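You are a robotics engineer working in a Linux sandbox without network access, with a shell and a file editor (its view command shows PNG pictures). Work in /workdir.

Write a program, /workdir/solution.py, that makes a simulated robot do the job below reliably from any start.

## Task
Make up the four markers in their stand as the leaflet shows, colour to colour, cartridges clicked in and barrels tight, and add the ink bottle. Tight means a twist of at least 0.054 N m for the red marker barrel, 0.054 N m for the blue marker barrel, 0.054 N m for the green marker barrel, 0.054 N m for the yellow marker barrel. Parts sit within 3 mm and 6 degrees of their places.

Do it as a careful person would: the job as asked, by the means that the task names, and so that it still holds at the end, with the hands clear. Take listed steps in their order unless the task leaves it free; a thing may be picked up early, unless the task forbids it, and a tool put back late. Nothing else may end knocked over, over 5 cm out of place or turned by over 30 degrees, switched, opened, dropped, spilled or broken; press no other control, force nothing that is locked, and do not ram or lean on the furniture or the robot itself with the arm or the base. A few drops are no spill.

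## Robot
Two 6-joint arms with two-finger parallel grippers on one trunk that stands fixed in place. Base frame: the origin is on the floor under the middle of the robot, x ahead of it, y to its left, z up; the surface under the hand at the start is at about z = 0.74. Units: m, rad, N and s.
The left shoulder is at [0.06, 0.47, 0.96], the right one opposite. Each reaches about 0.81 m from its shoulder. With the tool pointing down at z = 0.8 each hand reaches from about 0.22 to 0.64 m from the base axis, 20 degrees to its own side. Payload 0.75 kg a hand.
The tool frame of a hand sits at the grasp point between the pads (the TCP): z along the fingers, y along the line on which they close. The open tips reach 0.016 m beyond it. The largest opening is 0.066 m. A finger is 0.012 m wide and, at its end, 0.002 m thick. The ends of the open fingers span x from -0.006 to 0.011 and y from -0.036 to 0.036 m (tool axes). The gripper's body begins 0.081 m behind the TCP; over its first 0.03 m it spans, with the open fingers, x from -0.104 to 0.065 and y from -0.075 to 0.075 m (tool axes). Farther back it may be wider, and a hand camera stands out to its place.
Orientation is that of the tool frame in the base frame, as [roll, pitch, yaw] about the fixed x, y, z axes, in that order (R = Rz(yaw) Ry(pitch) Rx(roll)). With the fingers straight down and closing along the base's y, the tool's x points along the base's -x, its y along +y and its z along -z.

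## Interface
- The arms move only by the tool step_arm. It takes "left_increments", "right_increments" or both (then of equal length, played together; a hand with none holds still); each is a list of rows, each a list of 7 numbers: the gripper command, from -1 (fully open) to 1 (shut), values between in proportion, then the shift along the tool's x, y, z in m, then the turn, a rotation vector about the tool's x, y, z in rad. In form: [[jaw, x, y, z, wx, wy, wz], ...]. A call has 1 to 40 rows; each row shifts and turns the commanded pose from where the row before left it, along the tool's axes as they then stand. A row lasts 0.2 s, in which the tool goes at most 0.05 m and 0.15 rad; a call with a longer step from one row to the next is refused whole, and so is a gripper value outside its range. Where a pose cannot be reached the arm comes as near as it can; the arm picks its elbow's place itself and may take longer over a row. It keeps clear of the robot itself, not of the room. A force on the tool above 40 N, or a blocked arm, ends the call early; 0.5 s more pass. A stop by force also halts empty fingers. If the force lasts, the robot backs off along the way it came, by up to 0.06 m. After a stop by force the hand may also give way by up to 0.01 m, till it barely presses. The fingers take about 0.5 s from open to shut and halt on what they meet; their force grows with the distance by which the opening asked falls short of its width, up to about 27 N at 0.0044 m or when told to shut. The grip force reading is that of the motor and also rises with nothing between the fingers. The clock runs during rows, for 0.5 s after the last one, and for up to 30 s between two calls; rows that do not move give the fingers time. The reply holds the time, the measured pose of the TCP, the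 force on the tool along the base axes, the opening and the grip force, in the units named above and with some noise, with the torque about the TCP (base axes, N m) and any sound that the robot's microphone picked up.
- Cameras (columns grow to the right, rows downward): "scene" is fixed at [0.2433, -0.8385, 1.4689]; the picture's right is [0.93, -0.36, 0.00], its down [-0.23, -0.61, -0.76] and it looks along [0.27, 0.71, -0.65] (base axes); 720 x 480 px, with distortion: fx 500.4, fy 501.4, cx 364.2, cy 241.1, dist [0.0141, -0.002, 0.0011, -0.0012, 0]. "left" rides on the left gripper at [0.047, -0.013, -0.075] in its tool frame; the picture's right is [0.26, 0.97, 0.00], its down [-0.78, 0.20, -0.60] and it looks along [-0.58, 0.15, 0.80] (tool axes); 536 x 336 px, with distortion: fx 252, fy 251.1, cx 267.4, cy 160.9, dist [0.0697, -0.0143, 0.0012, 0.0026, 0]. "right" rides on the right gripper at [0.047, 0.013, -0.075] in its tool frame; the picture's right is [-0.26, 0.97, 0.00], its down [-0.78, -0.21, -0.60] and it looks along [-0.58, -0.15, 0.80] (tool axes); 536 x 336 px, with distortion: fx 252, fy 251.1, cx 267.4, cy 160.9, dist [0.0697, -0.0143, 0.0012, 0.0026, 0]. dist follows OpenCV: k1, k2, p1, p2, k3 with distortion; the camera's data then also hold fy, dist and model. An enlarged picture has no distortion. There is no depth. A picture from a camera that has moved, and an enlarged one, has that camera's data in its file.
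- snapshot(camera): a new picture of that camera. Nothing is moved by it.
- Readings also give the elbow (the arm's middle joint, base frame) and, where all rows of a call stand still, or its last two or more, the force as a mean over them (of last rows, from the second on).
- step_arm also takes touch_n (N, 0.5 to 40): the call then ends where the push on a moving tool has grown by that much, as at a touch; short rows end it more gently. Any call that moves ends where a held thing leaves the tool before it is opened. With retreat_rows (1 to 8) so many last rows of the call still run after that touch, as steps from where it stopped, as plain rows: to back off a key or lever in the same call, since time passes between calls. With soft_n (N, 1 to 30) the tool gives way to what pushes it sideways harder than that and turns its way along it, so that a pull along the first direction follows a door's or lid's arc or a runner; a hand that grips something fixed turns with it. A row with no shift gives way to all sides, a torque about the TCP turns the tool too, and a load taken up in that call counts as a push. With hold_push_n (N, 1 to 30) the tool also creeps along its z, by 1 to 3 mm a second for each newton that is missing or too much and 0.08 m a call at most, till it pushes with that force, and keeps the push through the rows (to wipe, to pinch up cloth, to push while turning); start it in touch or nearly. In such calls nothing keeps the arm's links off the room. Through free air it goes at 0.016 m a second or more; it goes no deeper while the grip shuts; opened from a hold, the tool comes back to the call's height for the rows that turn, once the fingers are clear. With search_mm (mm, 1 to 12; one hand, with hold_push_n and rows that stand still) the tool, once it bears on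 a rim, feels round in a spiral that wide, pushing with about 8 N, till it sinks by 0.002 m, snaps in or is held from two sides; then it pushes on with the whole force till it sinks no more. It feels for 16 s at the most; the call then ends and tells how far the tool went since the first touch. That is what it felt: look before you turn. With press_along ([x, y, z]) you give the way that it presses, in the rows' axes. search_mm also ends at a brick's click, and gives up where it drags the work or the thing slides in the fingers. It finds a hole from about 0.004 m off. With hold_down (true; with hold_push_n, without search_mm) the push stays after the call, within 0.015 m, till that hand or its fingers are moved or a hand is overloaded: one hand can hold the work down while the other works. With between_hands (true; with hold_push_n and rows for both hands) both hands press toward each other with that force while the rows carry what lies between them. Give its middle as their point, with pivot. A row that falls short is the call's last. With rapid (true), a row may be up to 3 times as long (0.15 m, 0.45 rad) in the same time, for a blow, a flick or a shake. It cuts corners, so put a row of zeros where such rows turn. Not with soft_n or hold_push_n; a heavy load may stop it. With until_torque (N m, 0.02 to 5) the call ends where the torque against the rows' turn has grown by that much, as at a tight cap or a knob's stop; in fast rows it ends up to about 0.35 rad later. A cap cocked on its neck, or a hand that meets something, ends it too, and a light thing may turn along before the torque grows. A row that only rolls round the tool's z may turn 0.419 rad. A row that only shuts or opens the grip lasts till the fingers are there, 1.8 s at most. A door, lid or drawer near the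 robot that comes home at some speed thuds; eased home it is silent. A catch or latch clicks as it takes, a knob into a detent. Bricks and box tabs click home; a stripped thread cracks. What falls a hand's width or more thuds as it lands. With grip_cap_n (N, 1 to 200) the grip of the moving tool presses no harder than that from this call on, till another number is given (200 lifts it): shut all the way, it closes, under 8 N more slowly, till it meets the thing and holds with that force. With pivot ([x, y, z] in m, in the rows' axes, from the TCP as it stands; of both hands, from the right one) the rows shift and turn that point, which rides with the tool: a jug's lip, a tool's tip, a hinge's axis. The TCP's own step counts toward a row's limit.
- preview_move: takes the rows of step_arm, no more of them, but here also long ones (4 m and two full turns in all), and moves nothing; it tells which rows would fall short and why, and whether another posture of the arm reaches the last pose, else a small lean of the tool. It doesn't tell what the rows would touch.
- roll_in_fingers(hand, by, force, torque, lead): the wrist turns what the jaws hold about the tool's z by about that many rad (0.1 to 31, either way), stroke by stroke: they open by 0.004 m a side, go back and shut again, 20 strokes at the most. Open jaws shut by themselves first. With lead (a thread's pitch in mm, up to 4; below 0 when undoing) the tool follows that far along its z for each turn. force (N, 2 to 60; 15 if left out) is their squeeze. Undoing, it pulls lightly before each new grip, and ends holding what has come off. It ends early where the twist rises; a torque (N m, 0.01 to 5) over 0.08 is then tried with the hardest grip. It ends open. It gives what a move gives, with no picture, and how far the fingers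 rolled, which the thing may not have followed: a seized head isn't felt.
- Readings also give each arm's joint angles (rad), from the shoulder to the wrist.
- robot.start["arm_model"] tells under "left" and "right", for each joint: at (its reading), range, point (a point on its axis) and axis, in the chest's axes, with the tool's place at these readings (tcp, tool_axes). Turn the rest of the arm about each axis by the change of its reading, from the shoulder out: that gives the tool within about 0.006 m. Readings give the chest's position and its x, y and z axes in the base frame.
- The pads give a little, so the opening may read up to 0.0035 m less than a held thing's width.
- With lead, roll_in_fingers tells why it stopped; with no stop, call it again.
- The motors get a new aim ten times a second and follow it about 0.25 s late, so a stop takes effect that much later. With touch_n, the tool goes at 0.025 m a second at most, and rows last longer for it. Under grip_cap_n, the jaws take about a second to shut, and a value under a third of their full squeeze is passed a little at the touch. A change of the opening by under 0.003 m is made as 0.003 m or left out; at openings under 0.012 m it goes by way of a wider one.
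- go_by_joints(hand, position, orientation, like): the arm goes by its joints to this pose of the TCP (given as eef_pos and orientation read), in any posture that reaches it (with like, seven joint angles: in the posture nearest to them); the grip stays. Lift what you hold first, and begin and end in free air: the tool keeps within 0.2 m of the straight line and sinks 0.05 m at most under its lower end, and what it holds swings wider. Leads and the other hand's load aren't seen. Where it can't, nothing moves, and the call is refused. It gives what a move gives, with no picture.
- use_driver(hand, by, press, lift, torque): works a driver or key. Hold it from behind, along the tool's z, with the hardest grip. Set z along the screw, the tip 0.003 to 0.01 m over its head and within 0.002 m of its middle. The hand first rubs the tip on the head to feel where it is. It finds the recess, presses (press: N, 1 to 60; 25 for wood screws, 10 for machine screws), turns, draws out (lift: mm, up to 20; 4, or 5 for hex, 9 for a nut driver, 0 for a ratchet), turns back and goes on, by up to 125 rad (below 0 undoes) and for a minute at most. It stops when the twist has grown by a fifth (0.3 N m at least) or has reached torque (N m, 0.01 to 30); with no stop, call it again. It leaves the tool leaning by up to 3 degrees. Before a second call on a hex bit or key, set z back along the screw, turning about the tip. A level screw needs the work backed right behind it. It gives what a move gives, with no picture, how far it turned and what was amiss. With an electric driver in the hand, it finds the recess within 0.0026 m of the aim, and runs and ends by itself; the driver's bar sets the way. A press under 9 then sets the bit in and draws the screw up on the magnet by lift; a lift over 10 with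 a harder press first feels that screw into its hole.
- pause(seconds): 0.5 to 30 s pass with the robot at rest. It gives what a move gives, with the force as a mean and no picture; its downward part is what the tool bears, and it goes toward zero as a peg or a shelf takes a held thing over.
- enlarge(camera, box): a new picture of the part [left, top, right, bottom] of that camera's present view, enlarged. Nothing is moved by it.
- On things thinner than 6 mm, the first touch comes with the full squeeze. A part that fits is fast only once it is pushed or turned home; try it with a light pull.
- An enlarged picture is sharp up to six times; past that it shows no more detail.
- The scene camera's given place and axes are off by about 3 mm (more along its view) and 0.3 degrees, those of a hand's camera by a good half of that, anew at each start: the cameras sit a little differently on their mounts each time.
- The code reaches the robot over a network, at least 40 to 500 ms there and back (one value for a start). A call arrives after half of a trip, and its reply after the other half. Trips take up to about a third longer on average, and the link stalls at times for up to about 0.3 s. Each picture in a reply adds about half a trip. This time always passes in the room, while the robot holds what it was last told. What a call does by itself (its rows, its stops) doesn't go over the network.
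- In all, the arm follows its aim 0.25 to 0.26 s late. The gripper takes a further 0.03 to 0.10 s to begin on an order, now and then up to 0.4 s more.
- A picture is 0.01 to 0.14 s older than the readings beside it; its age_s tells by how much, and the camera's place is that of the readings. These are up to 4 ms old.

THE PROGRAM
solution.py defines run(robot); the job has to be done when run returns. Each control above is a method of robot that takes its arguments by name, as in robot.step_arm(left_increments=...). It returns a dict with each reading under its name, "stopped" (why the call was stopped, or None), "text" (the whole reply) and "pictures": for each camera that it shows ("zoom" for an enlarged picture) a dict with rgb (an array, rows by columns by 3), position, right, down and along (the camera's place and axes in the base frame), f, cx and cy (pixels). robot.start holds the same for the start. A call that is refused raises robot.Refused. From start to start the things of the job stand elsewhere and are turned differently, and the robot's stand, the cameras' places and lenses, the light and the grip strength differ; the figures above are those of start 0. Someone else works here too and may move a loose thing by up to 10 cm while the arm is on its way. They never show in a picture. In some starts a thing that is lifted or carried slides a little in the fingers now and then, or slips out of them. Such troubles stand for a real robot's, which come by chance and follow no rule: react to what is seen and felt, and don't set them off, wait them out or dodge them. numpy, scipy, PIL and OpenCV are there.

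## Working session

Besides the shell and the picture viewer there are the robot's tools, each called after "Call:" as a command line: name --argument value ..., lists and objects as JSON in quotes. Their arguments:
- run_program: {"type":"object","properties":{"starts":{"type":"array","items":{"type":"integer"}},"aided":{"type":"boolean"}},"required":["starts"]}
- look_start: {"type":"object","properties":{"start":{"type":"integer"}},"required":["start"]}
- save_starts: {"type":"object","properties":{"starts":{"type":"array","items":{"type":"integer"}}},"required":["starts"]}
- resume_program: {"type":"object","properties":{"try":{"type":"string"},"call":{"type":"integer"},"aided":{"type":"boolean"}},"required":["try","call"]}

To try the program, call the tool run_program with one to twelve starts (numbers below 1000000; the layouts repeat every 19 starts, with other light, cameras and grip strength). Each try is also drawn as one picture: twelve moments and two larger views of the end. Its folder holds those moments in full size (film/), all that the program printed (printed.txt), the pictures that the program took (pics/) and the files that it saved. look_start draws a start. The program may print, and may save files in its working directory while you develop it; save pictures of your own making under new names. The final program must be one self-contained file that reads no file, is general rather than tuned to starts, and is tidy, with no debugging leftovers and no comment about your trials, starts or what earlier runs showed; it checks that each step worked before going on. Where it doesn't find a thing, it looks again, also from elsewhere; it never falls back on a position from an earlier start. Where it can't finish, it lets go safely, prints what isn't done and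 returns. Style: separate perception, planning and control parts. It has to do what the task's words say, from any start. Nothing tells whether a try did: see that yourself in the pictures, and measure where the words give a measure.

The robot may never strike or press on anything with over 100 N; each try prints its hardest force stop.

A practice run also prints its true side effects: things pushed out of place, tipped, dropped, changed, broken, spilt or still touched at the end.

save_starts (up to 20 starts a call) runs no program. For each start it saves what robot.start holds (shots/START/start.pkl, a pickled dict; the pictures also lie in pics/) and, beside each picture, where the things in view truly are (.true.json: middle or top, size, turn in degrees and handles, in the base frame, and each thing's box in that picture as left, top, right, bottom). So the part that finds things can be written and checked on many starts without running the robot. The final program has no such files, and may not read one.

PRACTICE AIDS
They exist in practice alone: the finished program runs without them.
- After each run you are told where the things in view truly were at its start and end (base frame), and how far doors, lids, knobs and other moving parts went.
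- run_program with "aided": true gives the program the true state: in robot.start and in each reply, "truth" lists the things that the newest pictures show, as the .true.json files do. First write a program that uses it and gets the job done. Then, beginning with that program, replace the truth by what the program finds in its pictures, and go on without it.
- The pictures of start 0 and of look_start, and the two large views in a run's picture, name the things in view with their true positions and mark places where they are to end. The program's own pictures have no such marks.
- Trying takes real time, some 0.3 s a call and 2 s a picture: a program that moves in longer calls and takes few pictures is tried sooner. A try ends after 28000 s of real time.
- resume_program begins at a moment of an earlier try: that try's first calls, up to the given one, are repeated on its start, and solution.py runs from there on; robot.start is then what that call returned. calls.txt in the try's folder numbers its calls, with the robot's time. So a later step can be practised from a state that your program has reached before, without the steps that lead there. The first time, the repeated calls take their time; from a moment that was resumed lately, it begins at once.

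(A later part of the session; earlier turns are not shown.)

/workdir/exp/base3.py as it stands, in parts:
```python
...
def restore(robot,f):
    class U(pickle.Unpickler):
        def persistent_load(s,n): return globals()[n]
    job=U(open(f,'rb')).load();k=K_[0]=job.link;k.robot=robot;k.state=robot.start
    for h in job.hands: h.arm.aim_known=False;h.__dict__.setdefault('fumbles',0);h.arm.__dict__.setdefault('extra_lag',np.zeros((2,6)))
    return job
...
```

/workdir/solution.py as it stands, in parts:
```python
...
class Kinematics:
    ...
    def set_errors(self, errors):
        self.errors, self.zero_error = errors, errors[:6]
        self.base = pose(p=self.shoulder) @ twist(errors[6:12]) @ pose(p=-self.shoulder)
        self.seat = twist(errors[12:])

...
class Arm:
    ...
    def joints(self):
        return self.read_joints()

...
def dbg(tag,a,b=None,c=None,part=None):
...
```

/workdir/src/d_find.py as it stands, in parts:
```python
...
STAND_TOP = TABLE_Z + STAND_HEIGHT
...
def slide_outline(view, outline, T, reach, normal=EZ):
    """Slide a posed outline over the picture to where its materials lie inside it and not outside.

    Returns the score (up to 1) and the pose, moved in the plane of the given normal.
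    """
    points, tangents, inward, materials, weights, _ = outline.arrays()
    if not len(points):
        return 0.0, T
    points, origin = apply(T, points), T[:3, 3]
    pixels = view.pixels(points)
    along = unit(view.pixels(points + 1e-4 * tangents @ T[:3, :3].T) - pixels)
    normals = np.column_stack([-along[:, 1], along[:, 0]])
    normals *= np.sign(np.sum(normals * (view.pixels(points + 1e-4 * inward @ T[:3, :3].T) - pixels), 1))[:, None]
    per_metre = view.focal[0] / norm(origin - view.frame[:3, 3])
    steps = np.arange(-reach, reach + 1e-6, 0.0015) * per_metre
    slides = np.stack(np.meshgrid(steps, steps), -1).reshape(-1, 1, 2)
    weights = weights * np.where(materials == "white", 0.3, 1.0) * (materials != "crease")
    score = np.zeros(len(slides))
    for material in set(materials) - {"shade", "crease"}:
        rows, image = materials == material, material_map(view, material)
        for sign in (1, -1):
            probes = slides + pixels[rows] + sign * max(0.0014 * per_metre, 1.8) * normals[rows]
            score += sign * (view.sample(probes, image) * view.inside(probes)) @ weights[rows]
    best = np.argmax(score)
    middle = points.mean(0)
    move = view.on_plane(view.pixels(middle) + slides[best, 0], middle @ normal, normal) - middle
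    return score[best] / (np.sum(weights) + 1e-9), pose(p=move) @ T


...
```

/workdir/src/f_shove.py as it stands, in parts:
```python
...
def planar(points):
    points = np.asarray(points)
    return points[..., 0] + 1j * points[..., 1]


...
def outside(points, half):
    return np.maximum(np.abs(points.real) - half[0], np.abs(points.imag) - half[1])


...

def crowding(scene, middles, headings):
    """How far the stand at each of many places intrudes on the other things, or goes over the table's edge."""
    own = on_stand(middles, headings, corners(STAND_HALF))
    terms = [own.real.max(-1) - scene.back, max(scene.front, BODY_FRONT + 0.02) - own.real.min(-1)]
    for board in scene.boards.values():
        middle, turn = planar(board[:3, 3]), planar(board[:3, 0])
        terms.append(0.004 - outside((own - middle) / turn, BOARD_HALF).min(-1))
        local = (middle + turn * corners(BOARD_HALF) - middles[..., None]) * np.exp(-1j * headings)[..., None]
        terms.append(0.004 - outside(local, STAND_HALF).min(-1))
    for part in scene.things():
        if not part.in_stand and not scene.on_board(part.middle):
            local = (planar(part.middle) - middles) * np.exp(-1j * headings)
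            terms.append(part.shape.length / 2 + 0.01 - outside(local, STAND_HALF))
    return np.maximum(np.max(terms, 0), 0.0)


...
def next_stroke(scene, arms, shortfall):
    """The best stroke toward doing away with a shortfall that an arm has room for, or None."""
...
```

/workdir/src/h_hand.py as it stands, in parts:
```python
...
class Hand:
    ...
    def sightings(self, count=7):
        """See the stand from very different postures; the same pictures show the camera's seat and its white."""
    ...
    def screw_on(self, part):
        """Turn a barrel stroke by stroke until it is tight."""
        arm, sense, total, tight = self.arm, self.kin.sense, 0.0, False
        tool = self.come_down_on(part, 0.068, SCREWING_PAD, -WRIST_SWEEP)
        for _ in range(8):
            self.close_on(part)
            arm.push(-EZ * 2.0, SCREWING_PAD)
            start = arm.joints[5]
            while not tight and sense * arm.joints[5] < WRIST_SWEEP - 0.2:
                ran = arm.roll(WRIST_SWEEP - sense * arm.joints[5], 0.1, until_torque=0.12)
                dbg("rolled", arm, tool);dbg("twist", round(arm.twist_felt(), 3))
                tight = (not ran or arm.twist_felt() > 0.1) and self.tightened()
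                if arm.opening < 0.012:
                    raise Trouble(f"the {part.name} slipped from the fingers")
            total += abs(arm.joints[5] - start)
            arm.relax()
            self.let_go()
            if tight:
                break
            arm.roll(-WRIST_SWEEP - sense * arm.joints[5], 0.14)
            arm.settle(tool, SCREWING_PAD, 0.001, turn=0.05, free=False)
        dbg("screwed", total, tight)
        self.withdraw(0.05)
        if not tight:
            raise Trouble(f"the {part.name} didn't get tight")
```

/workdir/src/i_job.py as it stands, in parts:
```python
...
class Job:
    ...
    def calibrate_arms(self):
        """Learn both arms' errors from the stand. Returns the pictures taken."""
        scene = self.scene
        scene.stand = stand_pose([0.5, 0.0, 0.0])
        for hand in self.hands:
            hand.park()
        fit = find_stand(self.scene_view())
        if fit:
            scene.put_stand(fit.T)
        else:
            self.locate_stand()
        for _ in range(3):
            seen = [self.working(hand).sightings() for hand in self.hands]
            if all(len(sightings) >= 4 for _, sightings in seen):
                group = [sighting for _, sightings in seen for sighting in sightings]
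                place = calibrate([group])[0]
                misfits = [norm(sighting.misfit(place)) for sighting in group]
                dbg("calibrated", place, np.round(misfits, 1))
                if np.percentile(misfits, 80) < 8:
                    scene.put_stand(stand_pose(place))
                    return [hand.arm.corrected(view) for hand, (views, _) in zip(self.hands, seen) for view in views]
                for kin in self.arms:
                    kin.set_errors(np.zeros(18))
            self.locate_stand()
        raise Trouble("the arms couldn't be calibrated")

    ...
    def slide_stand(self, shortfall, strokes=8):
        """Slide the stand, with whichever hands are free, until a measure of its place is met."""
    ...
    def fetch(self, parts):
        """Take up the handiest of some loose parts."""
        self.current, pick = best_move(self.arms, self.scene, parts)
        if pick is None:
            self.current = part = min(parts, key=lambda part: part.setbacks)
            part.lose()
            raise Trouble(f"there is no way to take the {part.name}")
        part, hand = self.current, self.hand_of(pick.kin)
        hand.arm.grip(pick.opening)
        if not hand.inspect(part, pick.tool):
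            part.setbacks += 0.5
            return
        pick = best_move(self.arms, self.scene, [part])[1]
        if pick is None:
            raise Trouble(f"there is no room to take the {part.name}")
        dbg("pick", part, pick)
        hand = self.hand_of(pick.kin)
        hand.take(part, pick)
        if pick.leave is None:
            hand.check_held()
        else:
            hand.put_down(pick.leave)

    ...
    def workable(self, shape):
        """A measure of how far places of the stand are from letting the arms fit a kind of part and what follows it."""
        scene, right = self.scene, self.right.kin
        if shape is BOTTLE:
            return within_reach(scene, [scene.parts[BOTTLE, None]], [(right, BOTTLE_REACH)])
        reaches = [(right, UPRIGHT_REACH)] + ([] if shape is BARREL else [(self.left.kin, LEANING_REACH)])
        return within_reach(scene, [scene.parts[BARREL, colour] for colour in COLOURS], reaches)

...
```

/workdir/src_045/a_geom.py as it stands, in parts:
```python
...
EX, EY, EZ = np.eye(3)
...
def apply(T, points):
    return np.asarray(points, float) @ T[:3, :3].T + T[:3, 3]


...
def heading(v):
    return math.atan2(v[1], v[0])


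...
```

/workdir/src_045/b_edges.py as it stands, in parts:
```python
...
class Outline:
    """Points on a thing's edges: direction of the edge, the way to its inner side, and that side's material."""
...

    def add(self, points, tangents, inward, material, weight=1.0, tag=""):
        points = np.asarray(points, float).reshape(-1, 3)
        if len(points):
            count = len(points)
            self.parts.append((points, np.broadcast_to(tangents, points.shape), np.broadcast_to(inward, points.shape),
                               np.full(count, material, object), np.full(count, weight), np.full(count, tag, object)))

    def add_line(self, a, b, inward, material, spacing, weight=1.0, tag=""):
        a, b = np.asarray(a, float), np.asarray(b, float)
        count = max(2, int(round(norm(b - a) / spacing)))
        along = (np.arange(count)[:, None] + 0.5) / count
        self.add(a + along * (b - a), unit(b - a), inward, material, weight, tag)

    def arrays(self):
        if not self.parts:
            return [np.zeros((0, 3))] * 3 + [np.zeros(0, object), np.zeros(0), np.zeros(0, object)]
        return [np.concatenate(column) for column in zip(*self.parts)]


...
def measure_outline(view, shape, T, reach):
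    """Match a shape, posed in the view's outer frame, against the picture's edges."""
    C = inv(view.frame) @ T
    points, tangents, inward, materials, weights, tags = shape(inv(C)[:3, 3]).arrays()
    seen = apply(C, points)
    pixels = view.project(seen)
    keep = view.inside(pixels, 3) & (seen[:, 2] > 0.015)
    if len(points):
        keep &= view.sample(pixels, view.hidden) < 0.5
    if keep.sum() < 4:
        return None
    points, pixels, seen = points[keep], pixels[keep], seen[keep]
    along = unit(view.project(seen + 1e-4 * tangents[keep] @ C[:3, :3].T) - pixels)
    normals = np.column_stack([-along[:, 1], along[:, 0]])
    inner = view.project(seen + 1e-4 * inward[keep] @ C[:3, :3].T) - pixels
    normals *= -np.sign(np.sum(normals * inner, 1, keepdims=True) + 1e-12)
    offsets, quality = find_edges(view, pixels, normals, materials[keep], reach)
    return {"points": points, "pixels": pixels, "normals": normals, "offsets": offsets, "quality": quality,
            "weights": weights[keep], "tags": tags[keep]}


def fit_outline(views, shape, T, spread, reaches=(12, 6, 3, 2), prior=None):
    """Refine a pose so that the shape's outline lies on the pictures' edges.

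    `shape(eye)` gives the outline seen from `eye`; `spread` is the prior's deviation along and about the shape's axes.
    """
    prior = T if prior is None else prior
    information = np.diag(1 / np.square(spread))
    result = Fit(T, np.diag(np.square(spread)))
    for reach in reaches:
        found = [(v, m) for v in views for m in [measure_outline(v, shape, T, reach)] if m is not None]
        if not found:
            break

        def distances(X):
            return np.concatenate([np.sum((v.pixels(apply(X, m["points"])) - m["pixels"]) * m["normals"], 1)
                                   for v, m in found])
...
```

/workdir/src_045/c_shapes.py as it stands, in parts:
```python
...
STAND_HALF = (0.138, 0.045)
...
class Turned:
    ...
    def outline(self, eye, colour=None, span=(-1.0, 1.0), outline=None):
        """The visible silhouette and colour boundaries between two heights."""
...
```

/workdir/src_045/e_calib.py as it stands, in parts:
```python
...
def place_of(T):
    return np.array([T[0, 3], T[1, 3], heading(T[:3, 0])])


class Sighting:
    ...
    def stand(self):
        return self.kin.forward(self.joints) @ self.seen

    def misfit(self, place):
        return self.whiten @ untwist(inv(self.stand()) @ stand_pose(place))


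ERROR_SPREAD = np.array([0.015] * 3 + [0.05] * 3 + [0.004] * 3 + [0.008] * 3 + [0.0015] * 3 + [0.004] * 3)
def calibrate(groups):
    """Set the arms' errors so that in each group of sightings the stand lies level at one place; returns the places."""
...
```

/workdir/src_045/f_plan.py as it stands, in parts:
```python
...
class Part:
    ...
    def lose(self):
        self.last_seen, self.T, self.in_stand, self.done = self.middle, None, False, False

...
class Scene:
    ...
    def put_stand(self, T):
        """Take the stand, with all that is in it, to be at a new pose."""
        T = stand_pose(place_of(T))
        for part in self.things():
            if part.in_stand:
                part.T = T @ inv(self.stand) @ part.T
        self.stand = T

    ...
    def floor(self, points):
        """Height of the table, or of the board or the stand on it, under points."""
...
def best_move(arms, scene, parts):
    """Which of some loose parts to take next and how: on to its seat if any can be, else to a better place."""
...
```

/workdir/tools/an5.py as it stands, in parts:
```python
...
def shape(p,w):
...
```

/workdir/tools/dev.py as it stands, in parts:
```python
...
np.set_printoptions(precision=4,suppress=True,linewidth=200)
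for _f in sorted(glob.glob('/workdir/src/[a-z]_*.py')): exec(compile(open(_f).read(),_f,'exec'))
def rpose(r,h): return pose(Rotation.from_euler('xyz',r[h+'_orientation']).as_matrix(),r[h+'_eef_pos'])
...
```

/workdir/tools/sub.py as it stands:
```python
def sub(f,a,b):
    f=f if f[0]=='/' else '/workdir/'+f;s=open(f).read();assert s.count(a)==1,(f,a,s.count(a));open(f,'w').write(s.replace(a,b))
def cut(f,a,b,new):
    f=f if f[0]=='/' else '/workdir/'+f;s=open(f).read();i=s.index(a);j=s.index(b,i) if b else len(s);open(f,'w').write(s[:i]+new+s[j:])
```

```bash
cd /workdir; cat src/a_geom.py src/e_calib.py; cat tools/t25.py
```

```text
import contextlib
import copy
import itertools
import math

import cv2
import numpy as np
from scipy import ndimage
from scipy.optimize import least_squares
from scipy.spatial import cKDTree
from scipy.spatial.transform import Rotation

# ======================================================================
# Geometry
# ======================================================================

EX, EY, EZ = np.eye(3)
DOWN = np.diag([-1.0, 1.0, -1.0])


class Trouble(Exception):
    """A step didn't go as planned."""


def unit(v):
    v = np.asarray(v, float)
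    return v / (np.linalg.norm(v, axis=-1, keepdims=True) + 1e-12)


def norm(v):
    return float(np.linalg.norm(v))


def wrap(angle, period=2 * math.pi):
    return (angle + period / 2) % period - period / 2


def rot(rotvec):
    return cv2.Rodrigues(np.asarray(rotvec, float).reshape(3, 1))[0]


def rotvec(R):
    return Rotation.from_matrix(R).as_rotvec()


def pose(R=None, p=None):
    T = np.eye(4)
    if R is not None:
        T[:3, :3] = R
    if p is not None:
        T[:3, 3] = p
    return T


def shift(x=0.0, y=0.0, z=0.0):
    return pose(p=[x, y, z])


def turned(T, angle):
    return T @ pose(rot(EZ * angle))


def raised(T, height):
    return shift(z=height) @ T


def backed(T, distance):
    return T @ shift(z=-distance)


def inv(T):
    return pose(T[:3, :3].T, -T[:3, :3].T @ T[:3, 3])


def apply(T, points):
    return np.asarray(points, float) @ T[:3, :3].T + T[:3, 3]


def twist(step):
    """Small motion (three shifts, then a rotation vector) as a pose."""
    return pose(rot(step[3:]), step[:3])


def untwist(T):
    return np.concatenate([T[:3, 3], rotvec(T[:3, :3])])


def turn_between(a, b):
    """Shortest rotation that takes direction a to direction b."""
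    a, b = unit(a), unit(b)
    axis = np.cross(a, b)
    return rot(unit(axis) * math.atan2(norm(axis), a @ b))


def heading(v):
    return math.atan2(v[1], v[0])


def flat(angle):
    return np.array([math.cos(angle), math.sin(angle), 0.0])


def ring(count, start=0.0):
    """Level directions, evenly spread."""
    angles = start + np.arange(count) * 2 * math.pi / count
    return np.column_stack([np.cos(angles), np.sin(angles), np.zeros(count)])


def angle_between(a, b):
    return math.acos(np.clip(unit(a) @ unit(b), -1, 1))


def pointing(azimuth, tilt=0.0, spin=0.0):
    """Tool orientation: the fingers tilted from straight down toward an azimuth, the camera behind them at no spin."""
    return rot(EZ * azimuth) @ rot(-EY * tilt) @ DOWN @ rot(EZ * spin)


class View:
    """One picture with its camera; `frame` is the camera's pose (x right, y down, z along)."""

    def __init__(self, picture):
        axes = np.array([picture["right"], picture["down"], picture["along"]], float).T
        u, _, vt = np.linalg.svd(axes)
        self.frame = pose(u @ vt, picture["position"])
        self.focal = np.array([picture["f"], picture.get("fy", picture["f"])], float)
        self.centre = np.array([picture["cx"], picture["cy"]], float)
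        self.dist = np.array(picture.get("dist", np.zeros(5)), float)
        self.rgb = np.asarray(picture["rgb"])[..., :3].astype(np.float32)
        self.size = np.array(self.rgb.shape[1::-1])
        self.hidden = np.zeros(self.rgb.shape[:2], np.float32)
        self.white = self.tool = self.joints = None
        self.maps = {}

    def project(self, points):
        """Pixels of points given in the camera's own axes."""
        depth = np.maximum(points[..., 2], 1e-3)
        x, y = points[..., 0] / depth, points[..., 1] / depth
        k1, k2, p1, p2, _ = self.dist
        r2 = np.minimum(x * x + y * y, 2.5)
        gain = 1 + k1 * r2 + k2 * r2 * r2
        xd = x * gain + 2 * p1 * x * y + p2 * (r2 + 2 * x * x)
        yd = y * gain + p1 * (r2 + 2 * y * y) + 2 * p2 * x * y
        return np.stack([xd, yd], -1) * self.focal + self.centre

    def pixels(self, points):
        """Pixels of points given in the frame that `frame` is given in."""
        return self.project(apply(inv(self.frame), points))

    def rays(self, pixels):
        K = np.array([[self.focal[0], 0, self.centre[0]], [0, self.focal[1], self.centre[1]], [0, 0, 1]])
        pixels = np.asarray(pixels, float)
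        xy = cv2.undistortPoints(pixels.reshape(-1, 1, 2), K, self.dist).reshape(-1, 2)
        rays = unit(np.column_stack([xy, np.ones(len(xy))])) @ self.frame[:3, :3].T
        return rays.reshape(pixels.shape[:-1] + (3,))

    def on_plane(self, pixels, height, normal=EZ):
        """Where the pixels' rays meet a plane whose normal points to the camera's side."""
        rays, origin = self.rays(pixels), self.frame[:3, 3]
        return origin + rays * ((height - origin @ normal) / np.minimum(rays @ normal, -1e-3))[..., None]

    def inside(self, pixels, margin=0.0):
        return np.all((pixels >= margin) & (pixels <= self.size - 1 - margin), axis=-1)

    def sample(self, pixels, image=None):
        image = self.rgb if image is None else image
        pixels = np.asarray(pixels, np.float32)
        grid = pixels.reshape(-1, 1, 2) if pixels.ndim == 2 else pixels
        values = cv2.remap(image, grid[..., 0], grid[..., 1], cv2.INTER_LINEAR, borderMode=cv2.BORDER_REPLICATE)
        return values.reshape(pixels.shape[:-1] + image.shape[2:])


class Kinematics:
    """One arm: waist, shoulder, elbow and a spherical wrist. Joint angles are always those that the robot reads.

    `nominal` is the tool's pose as the robot believes it; `forward` and `inverse` deal in true poses, given the
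    errors of the joints' zeros, of the arm's base and of the hand's seat on the wrist.
    """

    def __init__(self, model, chest):
        used = [0, 1, 3, 4, 5, 6]
        at = np.array(model["at"])[used]
        points = np.array(model["point"])[used] + chest
        self.limits = np.array(model["range"])[used]
        self.sense = float(np.sign(model["axis"][0][2]))
        self.shoulder = points[1]
        upper = points[2] - points[1]
        self.upper = norm(upper)
        self.fore = norm(points[4] - points[2])
        self.hand = norm(np.array(model["tcp"]) + chest - points[4])
        self.crank = math.atan2(upper @ flat(self.sense * at[0]), upper[2]) - at[1]
        self.set_errors(np.zeros(18))

    def set_errors(self, errors):
        self.errors, self.zero_error = errors, errors[:6]
        self.base = pose(p=self.shoulder) @ twist(errors[6:12]) @ pose(p=-self.shoulder)
        self.seat = twist(errors[12:])

    def chain(self, q):
        """Elbow, wrist, the six joint axes and the tool's pose of a faultless arm."""
        s = self.sense
        waist = rot(EZ * s * q[0])
        elbow = self.shoulder + waist @ rot(EY * (q[1] + self.crank)) @ EZ * self.upper
        forearm = waist @ rot(EY * (q[1] + q[2]))
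        wrist = elbow + forearm[:, 2] * self.fore
        rolled = forearm @ rot(EZ * s * q[3])
        R = rolled @ rot(EY * q[4]) @ rot(EZ * s * q[5])
        axes = np.array([s * EZ, waist[:, 1], waist[:, 1], s * forearm[:, 2], rolled[:, 1], s * R[:, 2]])
        return elbow, wrist, axes, pose(R, wrist + R[:, 2] * self.hand)

    def nominal(self, q):
        return self.chain(q)[3]

    def forward(self, q):
        return self.base @ self.nominal(q + self.zero_error) @ self.seat

    def jacobian(self, q, point=(0.0, 0.0, 0.0), true=True):
        elbow, wrist, axes, T = self.chain(q + self.zero_error * true)
        pivots = np.array([self.shoulder, self.shoulder, elbow, wrist, wrist, wrist])
        return np.vstack([np.cross(axes, apply(T, point) - pivots).T, axes.T])

    def shoulder_load(self, q):
        """Torque of the arm's weight about the shoulder, in N m."""
        elbow, wrist, axes, T = self.chain(q)
        moment = 0.93 * (elbow - self.shoulder) + 0.77 * (wrist - self.shoulder) + 0.32 * (T[:3, 3] - self.shoulder)
        return float(np.cross(moment, -9.81 * EZ) @ axes[1])

    def inverse(self, T, margin=0.0):
        """Joint angles (elbow up, wrist bent down) for a tool pose, or None if they leave no such leeway."""
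        s, T = self.sense, inv(self.base) @ T @ inv(self.seat)
        d = T[:3, 3] - T[:3, 2] * self.hand - self.shoulder
        bend = (d @ d - self.upper ** 2 - self.fore ** 2) / (2 * self.upper * self.fore)
        if abs(bend) > 1:
            return None
        bend = math.acos(bend)
        lean = math.atan2(math.hypot(d[0], d[1]), d[2]) - math.atan2(
            self.fore * math.sin(bend), self.upper + self.fore * math.cos(bend))
        W = (rot(EZ * heading(d)) @ rot(EY * (lean + bend))).T @ T[:3, :3]
        q = np.array([s * heading(d), lean - self.crank, bend + self.crank, s * math.atan2(W[1, 2], W[0, 2]),
                      math.acos(np.clip(W[2, 2], -1, 1)), s * math.atan2(W[2, 1], -W[2, 0])]) - self.zero_error
        return q if self.leeway(q) > margin else None

    def leeway(self, q):
        """How far the joints are from their ends, from a stretched elbow and from a straight wrist."""
        least = q + np.minimum(self.zero_error, 0)
        return min(*(q - self.limits[:, 0] - 0.03), *(self.limits[:, 1] - 0.03 - q),
                   0.5 * (least[2] - self.crank - 0.15), least[4] - 0.15)

    def line(self, start, goal, step=0.02, turn=0.12):
        """Joint angles along a straight line of the tool."""
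        move, spin = goal[:3, 3] - start[:3, 3], rotvec(start[:3, :3].T @ goal[:3, :3])
        count = max(1, math.ceil(max(norm(move) / step, norm(spin) / turn)))
        path = [self.inverse(pose(start[:3, :3] @ rot(spin * k / count), start[:3, 3] + move * k / count), -0.02)
                for k in range(1, count + 1)]
        if any(q is None for q in path):
            raise Trouble("a pose is out of reach")
        return path


# ======================================================================
# Perception: the arms' errors, from sightings of the stand
# ======================================================================


def stand_pose(place):
    return pose(rot(EZ * place[2]), [place[0], place[1], STAND_TOP])


def place_of(T):
    return np.array([T[0, 3], T[1, 3], heading(T[:3, 0])])


class Sighting:
    """The stand as one hand saw it: its pose in the tool frame, and how far to trust that."""

    def __init__(self, kinematics, view, fit):
        self.kin, self.joints = kinematics, view.joints
        self.seen = inv(view.tool) @ fit.T
        lever = np.eye(6)
        lever[:3, 3:] = np.cross(inv(self.seen)[:3, 3], np.eye(3)).T
        wobble = lever @ np.diag(np.square([0.0003] * 3 + [0.002] * 3)) @ lever.T
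        floor = np.diag(np.square([0.0003] * 3 + [0.004, 0.002, 0.001]))
        self.whiten = np.linalg.inv(np.linalg.cholesky(2 * fit.covariance + wobble + floor))

    def stand(self):
        return self.kin.forward(self.joints) @ self.seen

    def misfit(self, place):
        return self.whiten @ untwist(inv(self.stand()) @ stand_pose(place))


ERROR_SPREAD = np.array([0.015] * 3 + [0.05] * 3 + [0.004] * 3 + [0.008] * 3 + [0.0015] * 3 + [0.004] * 3)


def calibrate(groups):
    """Set the arms' errors so that in each group of sightings the stand lies level at one place; returns the places."""
    arms = list({id(s.kin): s.kin for group in groups for s in group}.values())
    count = len(ERROR_SPREAD) * len(arms)

    def residuals(x):
        errors = x[:count].reshape(len(arms), -1)
        for kin, error in zip(arms, errors):
            kin.set_errors(error.copy())
        return np.concatenate([s.misfit(place) for group, place in zip(groups, x[count:].reshape(-1, 3)) for s in group]
                              + list(errors / ERROR_SPREAD))

    x = np.concatenate([kin.errors for kin in arms] + [place_of(group[-1].stand()) for group in groups])
    x = least_squares(residuals, x, loss="soft_l1", f_scale=2.0, x_scale=0.01, max_nfev=15, ftol=1e-3).x
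    residuals(x)
    return x[count:].reshape(-1, 3)


def camera_mount(views, given_mount):
    """The camera's true pose on the hand, from where the wide open fingers show in its pictures."""
    local = [copy.copy(view) for view in views]
    for view in local:
        view.frame, view.hidden = given_mount, np.zeros_like(view.hidden)
    fit = fit_outline(local, lambda eye: finger_outline(eye, FULL_OPENING), np.eye(4), [0.002] * 3 + [0.003] * 3,
                      (10, 6, 3, 2))
    return inv(fit.T) @ given_mount
# planner coverage for dropped parts
import sys,time
exec(open('/workdir/tools/dev.py').read())
rng=np.random.default_rng(int(sys.argv[1]));N=int(sys.argv[2])
fails=[]
for it in range(N):
    st=rng.choice([0,1,2,4,7,10,11,12])
    f=sorted(glob.glob(f'/workdir/runs/044_start{st}/state_*nib_unit.pkl'))[0]
    job=restore(_R,f);sc=job.scene
    shape=[NIB,NIB,CARTRIDGE,CARTRIDGE,BARREL,BOTTLE][rng.integers(6)];col=None if shape is BOTTLE else rng.choice(list(COLOURS))
    part=sc.parts[shape,col]
    for p in sc.parts.values():
        order=[NIB,CARTRIDGE,BARREL,BOTTLE]
        if order.index(p.shape)<order.index(shape): sc.put_in(p)
    was=part.T;part.T=None;part.in_stand=False;sc.level=rng.uniform(-.002,.002)
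    where=rng.choice(['board','mid','stand','edge'])
    for _ in range(3000):
        az=rng.uniform(0,6.28);b=sc.boards[1 if shape in (NIB,CARTRIDGE) else -1]
        if where=='board': c=apply(b,[rng.uniform(-.2,.2),rng.uniform(-.17,.17),0])
        elif where=='mid': c=np.array([rng.uniform(.3,.55),rng.uniform(-.2,.2),0])
        elif where=='stand': c=apply(sc.stand,[rng.uniform(-.17,.17),rng.uniform(-.07,.07),0])
        else:
            k=rng.integers(4);o=shape.radius+rng.uniform(.001,.004);t=rng.uniform(-.12,.12)
            c=apply(b,[[.16+o,t,0],[-.16-o,t,0],[t,.13+o,0],[t,-.13-o,0]][k]);az=heading(b[:3,0])+(k<2)*np.pi/2+rng.integers(2)*np.pi
        c[2]=sc.floor(c)+shape.radius+sc.level
        T=lying(c,az,shape);pts=apply(T,shape.hull())
        if np.ptp(sc.floor(pts))==0 and c[0]>sc.front+.012 and c[0]<.62 and sc.clearance(pts,['floor']+['stand']*int(sc.floor(c)==STAND_TOP))>0.0005: break
    else: continue
    part.T=T;t0=time.time()
    p,pick=best_move(job.arms,sc,[part])
    res='NONE' if pick is None else 'restage' if pick.leave is not None else 'ok'
    if pick is None or time.time()-t0>12: print(it,st,part.name,where,c.round(3),round(az,2),'floor',sc.floor(c),res,round(time.time()-t0,1),flush=True)
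    fails.append(res)
    if pick is None: save_=open(f'/tmp/fail_{sys.argv[1]}_{it}.pkl','wb');pickle.dump((f,shape.kind,col,T,sc.level),save_)
print({r:fails.count(r) for r in set(fails)})
```

```bash
cd /workdir; sed -n 1,13p src/c_shapes.py; sed -n 43,200p src/c_shapes.py; cat tools/lint.py; grep -n "dbg" src/*.py | wc -l
```

```text
# ======================================================================
# Perception: the shapes of the things
# ======================================================================

STAND_HALF = (0.138, 0.045)
STAND_HEIGHT = 0.040
SOCKET_X = dict(zip(COLOURS, (-0.104, -0.052, 0.0, 0.052)))
SOCKET_APOTHEM = 0.0086
RECESS_X, RECESS_RADIUS = 0.106, 0.0188
LABEL_Y, LABEL_HALF = -0.029, (0.016, 0.008)



class Turned:
    """A part that is round or six-sided about its z axis, which points up once it is in place.

    Each row of the profile (in mm, from the bottom's middle round to the top's) holds the height, the radius, the
    number of sides (0 if round) and the material from there to the next row; "own" is the part's colour.
    """

    def __init__(self, kind, profile, bore=0.0):
        self.kind, self.bore = kind, bore
        self.z, self.r = (np.array([row[k] for row in profile]) / 1000 for k in (0, 1))
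        self.sides, self.materials = ([row[k] for row in profile] for k in (2, 3))
        self.length, self.radius = self.z.max(), self.r.max()
        self.normals = unit(np.column_stack([np.diff(self.z), -np.diff(self.r)]))
        outer = self.r / np.where(self.sides, math.cos(math.pi / 6), 1)
        self.cylinders = np.array([[self.z[k], self.z[k + 1], max(outer[k:k + 2])]
                                   for k in range(len(profile) - 1) if self.z[k + 1] - self.z[k] > 0.0005])

    def contains(self, points):
        z = points[..., 2]
        row = np.clip(np.searchsorted(self.z, z) - 1, 0, len(self.z) - 1)
        angle = np.arctan2(points[..., 1], points[..., 0])
        out = np.hypot(points[..., 0], points[..., 1])
        out = out * np.where(np.array(self.sides)[row], np.cos(angle % (math.pi / 3) - math.pi / 6), 1)
        return (z > 0) & (z < self.length) & (out < np.interp(z, self.z, self.r) - 0.0002)

    def hull(self, margin=0.0):
        """Points all round the part."""
        return np.vstack([ring(8) * (radius + margin) + EZ * z for low, high, radius in self.cylinders
                          for z in np.linspace(low - margin, high + margin, int((high - low) / 0.008) + 2)])

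    def outline(self, eye, colour=None, span=(-1.0, 1.0), outline=None):
        """The visible silhouette and colour boundaries between two heights."""
        found = Outline()
        materials = [colour if material == "own" else material for material in self.materials]
        for k in range(len(self.normals)):
            self.add_flanks(found, eye, k, materials[k])
            if k and self.r[k] > 0.002:
                self.add_rim(found, eye, k, materials[k - 1], materials[k])
        if self.bore and eye[2] > self.length + 0.5 * norm(eye[:2]):
            out = ring(20)
            found.add(out * self.bore + EZ * (self.length - 0.0005), np.cross(EZ, out), -out, "shade", 0.5, "bore")
        columns = found.arrays()
        points = columns[0]
        sight = points[:, None] + unit(eye - points)[:, None] * np.linspace(0.001, 0.03, 16)[:, None]
        keep = ~self.contains(sight).any(1) & (points[:, 2] >= span[0]) & (points[:, 2] <= span[1])
        outline = Outline() if outline is None else outline
        outline.parts.append([column[keep] for column in columns])
        return outline

    def add_flanks(self, outline, eye, k, material):
        (z0, z1), (r0, r1), (across, up) = self.z[k:k + 2], self.r[k:k + 2], self.normals[k]
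        if z1 - z0 < 0.003 or material is None:
            return
        if self.sides[k]:
            facing = across * (ring(6, math.pi / 6) @ eye - r0) + up * (eye[2] - z0) > 0
            outs = ring(6)[facing != np.roll(facing, 1)] / math.cos(math.pi / 6)
            for out in ring(6)[facing & np.roll(facing, 1)] / math.cos(math.pi / 6):
                outline.add_line(out * r0 + EZ * z0, out * r1 + EZ * z1, np.cross(EZ, out), "crease", 0.003, 0.7, "crease")
        else:
            cosine = (r0 - up / across * (eye[2] - z0)) / (norm(eye[:2]) + 1e-9)
            outs = [flat(heading(eye) + sign * math.acos(cosine)) for sign in (-1, 1) if abs(cosine) < 0.95]
        for out in outs:
            outline.add_line(out * r0 + EZ * z0, out * r1 + EZ * z1, -out, material, 0.002, tag=f"flank{k}")

    def add_rim(self, outline, eye, k, below, above):
        out = ring(36, math.pi / 36)
        face = ring(6, math.pi / 6).repeat(6, axis=0) if self.sides[k] else out
        points = out * (self.r[k] / np.sum(out * face, 1))[:, None] + EZ * self.z[k]
        seen = [np.sum((face * across + EZ * up) * (eye - points), 1) > 0 for across, up in self.normals[k - 1:k + 1]]
        for side, material, other, sign in ((0, below, above, -1), (1, above, below, 1)):
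            if material is not None:
                boundary = other == "white" and material != "white"
                pick = seen[side] & (~seen[1 - side] | boundary)
                across, up = self.normals[k - 1 + side]
                outline.add(points[pick], np.cross(EZ, face[pick]), sign * (EZ * across - face[pick] * up), material,
                            min(1.0, self.r[k] / 0.004), f"rim{k}")


NIB = Turned("nib unit", [
    (0, 0, 0, "own"), (0, 0.75, 0, "own"), (6.5, 2.5, 0, "own"), (8, 2.5, 0, "white"), (8, 2.9, 0, "white"),
    (14.5, 5.0, 0, "white"), (18, 5.0, 0, "own"), (18, 6.9, 6, "own"), (19.4, 8.2, 6, "own"), (42, 8.2, 6, "own"),
    (42, 7.0, 0, "white"), (50.5, 7.0, 0, "white"), (50.9, 6.6, 0, "white"), (50.9, 0, 0, None)], bore=0.005)
NIB_POINT = 0.018   # how far the point stands out from the six-sided body
CARTRIDGE = Turned("ink cartridge", [
    (0, 0, 0, "white"), (0, 4.0, 0, "white"), (0.8, 4.7, 0, "white"), (12, 4.7, 0, "own"), (61, 4.7, 0, "own"),
    (62, 3.8, 0, "own"), (62, 0, 0, None)])
BARREL = Turned("marker barrel", [
    (0, 0, 0, "own"), (0, 9.4, 0, "own"), (61.8, 9.5, 0, "white"), (68.2, 9.5, 0, "own"), (80.7, 9.5, 0, "own"),
    (82, 8.2, 0, "own"), (82, 0, 0, None)])
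BOTTLE = Turned("ink bottle", [
    (0, 0, 0, "dark"), (0, 16.5, 0, "dark"), (1.5, 17.8, 0, "dark"), (40, 17.8, 0, "dark"), (44, 15.8, 0, "dark"),
    (48.5, 10.6, 0, "white"), (62, 10.6, 0, "white"), (63, 10, 0, "white"), (63, 0, 0, None)])
COLLAR = Turned("collar", [
    (0, 0, 0, "pale wood"), (0, 10, 0, "pale wood"), (19, 10, 0, "pale wood"), (19, 0, 0, None)], bore=0.0056)

BOARD_HALF, BOARD_HEIGHT = (0.16, 0.13), 0.008


def board_outline(eye):
    """The blue top of a parts board, origin in its middle."""
    outline = Outline()
    for axis, other, half, length in ((EX, EY, *BOARD_HALF), (EY, EX, *BOARD_HALF[::-1])):
        for out in (axis, -axis):
            outline.add_line(out * half - other * length, out * half + other * length, -out, "mat", 0.008, tag=f"{out[:2]}")
    return outline


FULL_OPENING = 0.066
TIP_Z, TIP_X = 0.0174, (-0.0017, 0.0080)
PAD = np.array([0.003, 0.0, 0.013])   # the point of the tool at which things are pinched
FINGER_SPREAD = {"camera side": 0.205, "far side": 0.36, "back": 0.42, "pad": 0.10}


def finger_outline(eye, opening):
    """The straight edges at the ends of the two fingers, in the tool frame."""
    outline = Outline()
    for side in (-1, 1):
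        near = np.array([TIP_X[1], side * opening / 2, TIP_Z + 0.0002])
        far = np.array([TIP_X[0], side * opening / 2, TIP_Z - 0.0002])
        if side * eye[1] < opening / 2 - 0.004:
            outline.add_line(near + 0.15 * (far - near), near + 0.85 * (far - near), side * EY, "shade", 0.0008)
            run = unit([-FINGER_SPREAD["far side"], side * FINGER_SPREAD["pad"], -1])
            outline.add_line(far + run * 0.003, far + run * 0.04, side * EY, "shade", 0.002)
        run = unit([FINGER_SPREAD["camera side"], side * FINGER_SPREAD["back"], -1])
        start = near + side * EY * 0.0019
        outline.add_line(start + run * 0.002, start + run * 0.022, -EX, "shade", 0.001)
    return outline


def finger_corners(opening, side, length=0.05):
    """Corners of the wedge that one finger's last part fills."""
    corners = []
    for h in (0.0, length):
        for x in (TIP_X[0] - FINGER_SPREAD["far side"] * h, TIP_X[1] + FINGER_SPREAD["camera side"] * h):
            for y in (FINGER_SPREAD["pad"] * h, 0.002 + FINGER_SPREAD["back"] * h):
                corners.append([x, side * (opening / 2 + y), TIP_Z - h])
    return np.array(corners)


def finger_mask(view, tool, opening):
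    """Pixels that the fingers of the hand at `tool` cover in a picture, with a small rim."""
    mask = np.zeros(view.rgb.shape[:2], np.uint8)
    for side in (-1, 1):
        knuckle = [[x, side * (opening / 2 + y), z] for x, z in ((0.031, -0.050), (0.024, -0.037), (0.0, -0.037),
                   (-0.025, -0.07), (0.01, -0.07)) for y in (0.006, 0.033)]
        for corners in (finger_corners(opening, side, 0.07), np.array(knuckle)):
            pixels = np.clip(view.pixels(apply(tool, corners)), -4000, 4000)
            cv2.fillConvexPoly(mask, cv2.convexHull(np.round(pixels).astype(np.int32)), 1)
    rim = 2 * int(2 + view.focal[0] / 250) + 1
    return cv2.dilate(mask, np.ones((rim, rim), np.uint8)).astype(np.float32)

import ast,sys,builtins,re
src=open(sys.argv[1] if len(sys.argv)>1 else '/workdir/solution.py').read();t=ast.parse(src)
names=set(dir(builtins))
for n in ast.walk(t):
    if isinstance(n,(ast.FunctionDef,ast.ClassDef)): names.add(n.name)
    elif isinstance(n,ast.Name) and isinstance(n.ctx,ast.Store): names.add(n.id)
    elif isinstance(n,ast.arg): names.add(n.arg)
    elif isinstance(n,ast.alias): names.add((n.asname or n.name).split('.')[0])
    elif isinstance(n,ast.ExceptHandler) and n.name: names.add(n.name)
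print('undefined',{n.id for n in ast.walk(t) if isinstance(n,ast.Name) and n.id not in names})
defs=[n.name for n in ast.walk(t) if isinstance(n,(ast.FunctionDef,ast.ClassDef))]+[x.id for n in t.body if isinstance(n,ast.Assign) for y in n.targets for x in ast.walk(y) if isinstance(x,ast.Name)]
print('unused',[d for d in defs if len(re.findall(r'\b'+d+r'\b',src))<2 and d!='run'])
top=[n.name for n in t.body if isinstance(n,(ast.FunctionDef,ast.ClassDef))];print('twice',{d for d in top if top.count(d)>1})
34
```

```bash
cd /workdir; python3 - <<'EOF'
exec(open('/workdir/tools/sub.py').read())
f='src/f_shove.py'
sub(f,'''            local = (planar(part.middle) - middles) * np.exp(-1j * headings)
            terms.append(part.shape.length / 2 + 0.01 - outside(local, STAND_HALF))
''','''            terms.append(closer_than(0.015, part)(middles, headings))
''')
sub(f,'''def crowding(''','''def closer_than(room, part):
    """A measure of how far places of the stand are from leaving some room round a loose part."""
    axis = planar(apply(part.T, np.linspace(0, part.shape.length, 4)[:, None] * EZ))

    def shortfall(middles, headings):
        local = (axis - np.asarray(middles)[..., None]) * np.exp(-1j * np.asarray(headings))[..., None]
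        return room + part.shape.radius - outside(local, STAND_HALF).min(-1)
    return shortfall


def both(first, second):
    return lambda middles, headings: np.maximum(first(middles, headings), second(middles, headings))


def crowding(''')
f='src/i_job.py'
sub(f,'''            self.current = part = min(parts, key=lambda part: part.setbacks)
            part.lose()
''','''            self.current = part = min(parts, key=lambda part: part.setbacks)
            if self.scene.floor(part.middle) < STAND_TOP:   # it may lie too close to the stand for the fingers
                self.slide_stand(both(closer_than(0.035, part), self.workable(part.shape)), 3)
            part.lose()
''')
t=open('tools/t25.py').read()
t=t.replace("""    res='NONE' if""","""    n=0
    if pick is None and sc.floor(part.middle)<STAND_TOP:
        F=both(closer_than(.035,part),job.workable(shape))
        for n in range(3):
            if F(planar(sc.stand[:3,3]),heading(sc.stand[:3,0]))<=0: break
            s=next_stroke(sc,job.arms,F)
            if s is None: break
            sc.put_stand(s.stand);n+=1
        if n: p,pick=best_move(job.arms,sc,[part]);print('   slid',n,round(1000*F(planar(sc.stand[:3,3]),heading(sc.stand[:3,0]))),pick is not None)
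    res='NONE' if""").replace("job=restore(_R,f);sc=job.scene","job=restore(_R,f);sc=job.scene;sc.failed_strokes=[]")
open('tools/t25.py','w').write(t)
EOF
(timeout 560 python3 tools/t25.py 11 60 > /tmp/a.txt 2>&1 & timeout 560 python3 tools/t25.py 12 60 > /tmp/b.txt 2>&1; wait); cat /tmp/a.txt /tmp/b.txt
```

```text
   slid 1 -26 True
34 4 green nib unit edge [0.587 0.073 0.748] 3.23 floor 0.74 NONE 0.3
   slid 1 -17 True
{'NONE': 1, 'ok': 38, 'restage': 21}
   slid 3 -17 True
16 0 yellow ink cartridge stand [ 0.549 -0.168  0.744] 0.65 floor 0.74 restage 12.5
21 12 red ink cartridge edge [0.617 0.144 0.743] 1.52 floor 0.74 NONE 0.2
   slid 2 -15 False
29 1 red ink cartridge stand [ 0.589 -0.062  0.746] 1.73 floor 0.74 NONE 4.8
31 0 blue nib unit board [0.607 0.132 0.758] 4.67 floor 0.748 NONE 0.8
{'restage': 21, 'ok': 36, 'NONE': 3}
```

```bash
cd /workdir; python3 - <<'EOF'
import re
exec(open('/workdir/tools/sub.py').read())
f='src/c_shapes.py';s=open(f).read()
s=re.sub(r', tag=f?"[^"]*"','',s)
s=s.replace(', "shade", 0.5, "bore")',', "shade", 0.5)').replace('"crease", 0.003, 0.7, "crease")','"crease", 0.003, 0.7)').replace(', f"rim{k}")',')')
s=s.replace('def outline(self, eye, colour=None, span=(-1.0, 1.0), outline=None):','def outline(self, eye, colour=None, span=(-1.0, 1.0)):')
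s=s.replace('''        outline = Outline() if outline is None else outline
        outline.parts.append([column[keep] for column in columns])
        return outline
''','''        found.parts = [[column[keep] for column in columns]]
        return found
''')
open(f,'w').write(s)
f='src/b_edges.py'
sub(f,'material, weight=1.0, tag=""):\n        points','material, weight=1.0):\n        points')
sub(f,'np.full(count, weight), np.full(count, tag, object)))','np.full(count, weight)))')
sub(f,'spacing, weight=1.0, tag=""):','spacing, weight=1.0):')
sub(f,'material, weight, tag)','material, weight)')
sub(f,'[np.zeros(0, object), np.zeros(0), np.zeros(0, object)]','[np.zeros(0, object), np.zeros(0)]')
sub(f,'materials, weights, tags = shape','materials, weights = shape')
sub(f,'''"weights": weights[keep], "tags": tags[keep]}''','''"weights": weights[keep]}''')
sub(f,'''def fit_outline(views, shape, T, spread, reaches=(12, 6, 3, 2), prior=None):''','''def fit_outline(views, shape, T, spread, reaches):''')
sub(f,'''    prior = T if prior is None else prior
    information = np.diag(1 / np.square(spread))
''','''    prior, information = T, np.diag(1 / np.square(spread))
''')
sub('src/d_find.py','materials, weights, _ = outline.arrays()','materials, weights = outline.arrays()')
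f='src/e_calib.py'
cut(f,'def calibrate(groups):','def camera_mount','''def calibrate(arms, sightings):
    """Set the arms' errors so that in all sightings the stand lies level at one place; returns that place."""
    def residuals(x):
        errors = x[:-3].reshape(len(arms), -1)
        for kin, error in zip(arms, errors):
            kin.set_errors(error.copy())
        return np.concatenate([sighting.misfit(x[-3:]) for sighting in sightings] + list(errors / ERROR_SPREAD))

    x = np.concatenate([kin.errors for kin in arms] + [place_of(sightings[-1].stand())])
    x = least_squares(residuals, x, loss="soft_l1", f_scale=2.0, x_scale=0.01, max_nfev=15, ftol=1e-3).x
    residuals(x)
    return x[-3:]


''')
sub('src/i_job.py','place = calibrate([group])[0]','place = calibrate(self.arms, group)')
f='src/h_hand.py'
sub(f,'arm, sense, total, tight = self.arm, self.kin.sense, 0.0, False','arm, sense, tight = self.arm, self.kin.sense, False')
sub(f,'''            start = arm.joints[5]
''','')
sub(f,'''            total += abs(arm.joints[5] - start)
''','')
sub(f,'dbg("screwed", total, tight)','dbg("screwed", _, tight)')
EOF
cat > tools/final.py <<'EOF'
import glob,re,ast
s=''.join(open(f).read() for f in sorted(glob.glob('/workdir/src/[a-z]_*.py')))
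s=''.join(l for l in s.splitlines(True) if not re.match(r'\s*((for|if) [^:]*: )?dbg\(',l))
assert 'dbg' not in s
s=re.sub(r'\n{4,}','\n\n\n',s).rstrip()+'\n'
ast.parse(s);open('/workdir/solution.py','w').write(s)
print(len(s.splitlines()),'lines; long:',[i+1 for i,l in enumerate(s.splitlines()) if len(l)>125])
EOF
python3 tools/final.py; python3 tools/lint.py; grep -n "fit_outline(" solution.py | cut -c1-140; grep -n "tag" solution.py | grep -v -i restag; python3 - <<'EOF'
import ast
src=open('/workdir/solution.py').read();t=ast.parse(src)
for f in ast.walk(t):
    if isinstance(f,ast.FunctionDef):
        loads={n.id for n in ast.walk(f) if isinstance(n,ast.Name) and isinstance(n.ctx,ast.Load)}
        stores={n.id for n in ast.walk(f) if isinstance(n,ast.Name) and isinstance(n.ctx,ast.Store)}|{a.arg for a in f.args.args}
        u=stores-loads-{'_','self'}
        if u: print(f.name,u)
# parameters with defaults that no call sets
calls={}
for c in ast.walk(t):
    if isinstance(c,ast.Call):
        n=c.func.id if isinstance(c.func,ast.Name) else c.func.attr if isinstance(c.func,ast.Attribute) else None
        calls.setdefault(n,[]).append(c)
for f in ast.walk(t):
    if isinstance(f,ast.FunctionDef) and f.args.defaults and f.name in calls:
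        a=[x.arg for x in f.args.args if x.arg!='self']
        for i in range(len(a)-len(f.args.defaults),len(a)):
            if not any(len(c.args)>i or any(isinstance(x,ast.Starred) for x in c.args) or any(k.arg==a[i] for k in c.keywords) for c in calls[f.name]): print('never set',f.name,a[i])
attrs={n.attr for n in ast.walk(t) if isinstance(n,ast.Attribute) and isinstance(n.ctx,ast.Store)}-{n.attr for n in ast.walk(t) if isinstance(n,ast.Attribute) and isinstance(n.ctx,ast.Load)}
print('attrs never read',attrs)
EOF
```

```text
2824 lines; long: [900, 1635, 1688, 1691, 2393, 2587, 2816]
undefined set()
unused []
twice set()
410:def fit_outline(views, shape, T, spread, reaches):
681:    fits = [fit_outline([view], lambda e: stand_outline(e, filled), T, LOOSE, (12, 8, 5, 3, 2))
756:    return fit_outline(views, lambda eye: shape.outline(eye, colour, span), T, [*shifts, *[spread[2]] * 3],
887:    fits = [fit_outline(views, board_outline, T, [0.03, 0.03, 0.003, 0.01, 0.01, 0.15], (20, 10, 5, 3))
964:    fit = fit_outline(local, lambda eye: finger_outline(eye, FULL_OPENING), np.eye(4), [0.002] * 3 + [0.003] * 3,
2168:        fit = fit_outline([hiding(view, things)], lambda eye: stand_outline(eye, scene.filled()), scene.stand,
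board_outline {'eye'}
patches {'count'}
never set refit_part jolt
never set grasp_pose pad
never set route margin
never set placements ignore
never set facing row
never set viewpoints elevations
never set line turn
never set follow rest
never set settle tries
never set relax steps
never set sightings count
never set let_go slack
attrs never read set()
```

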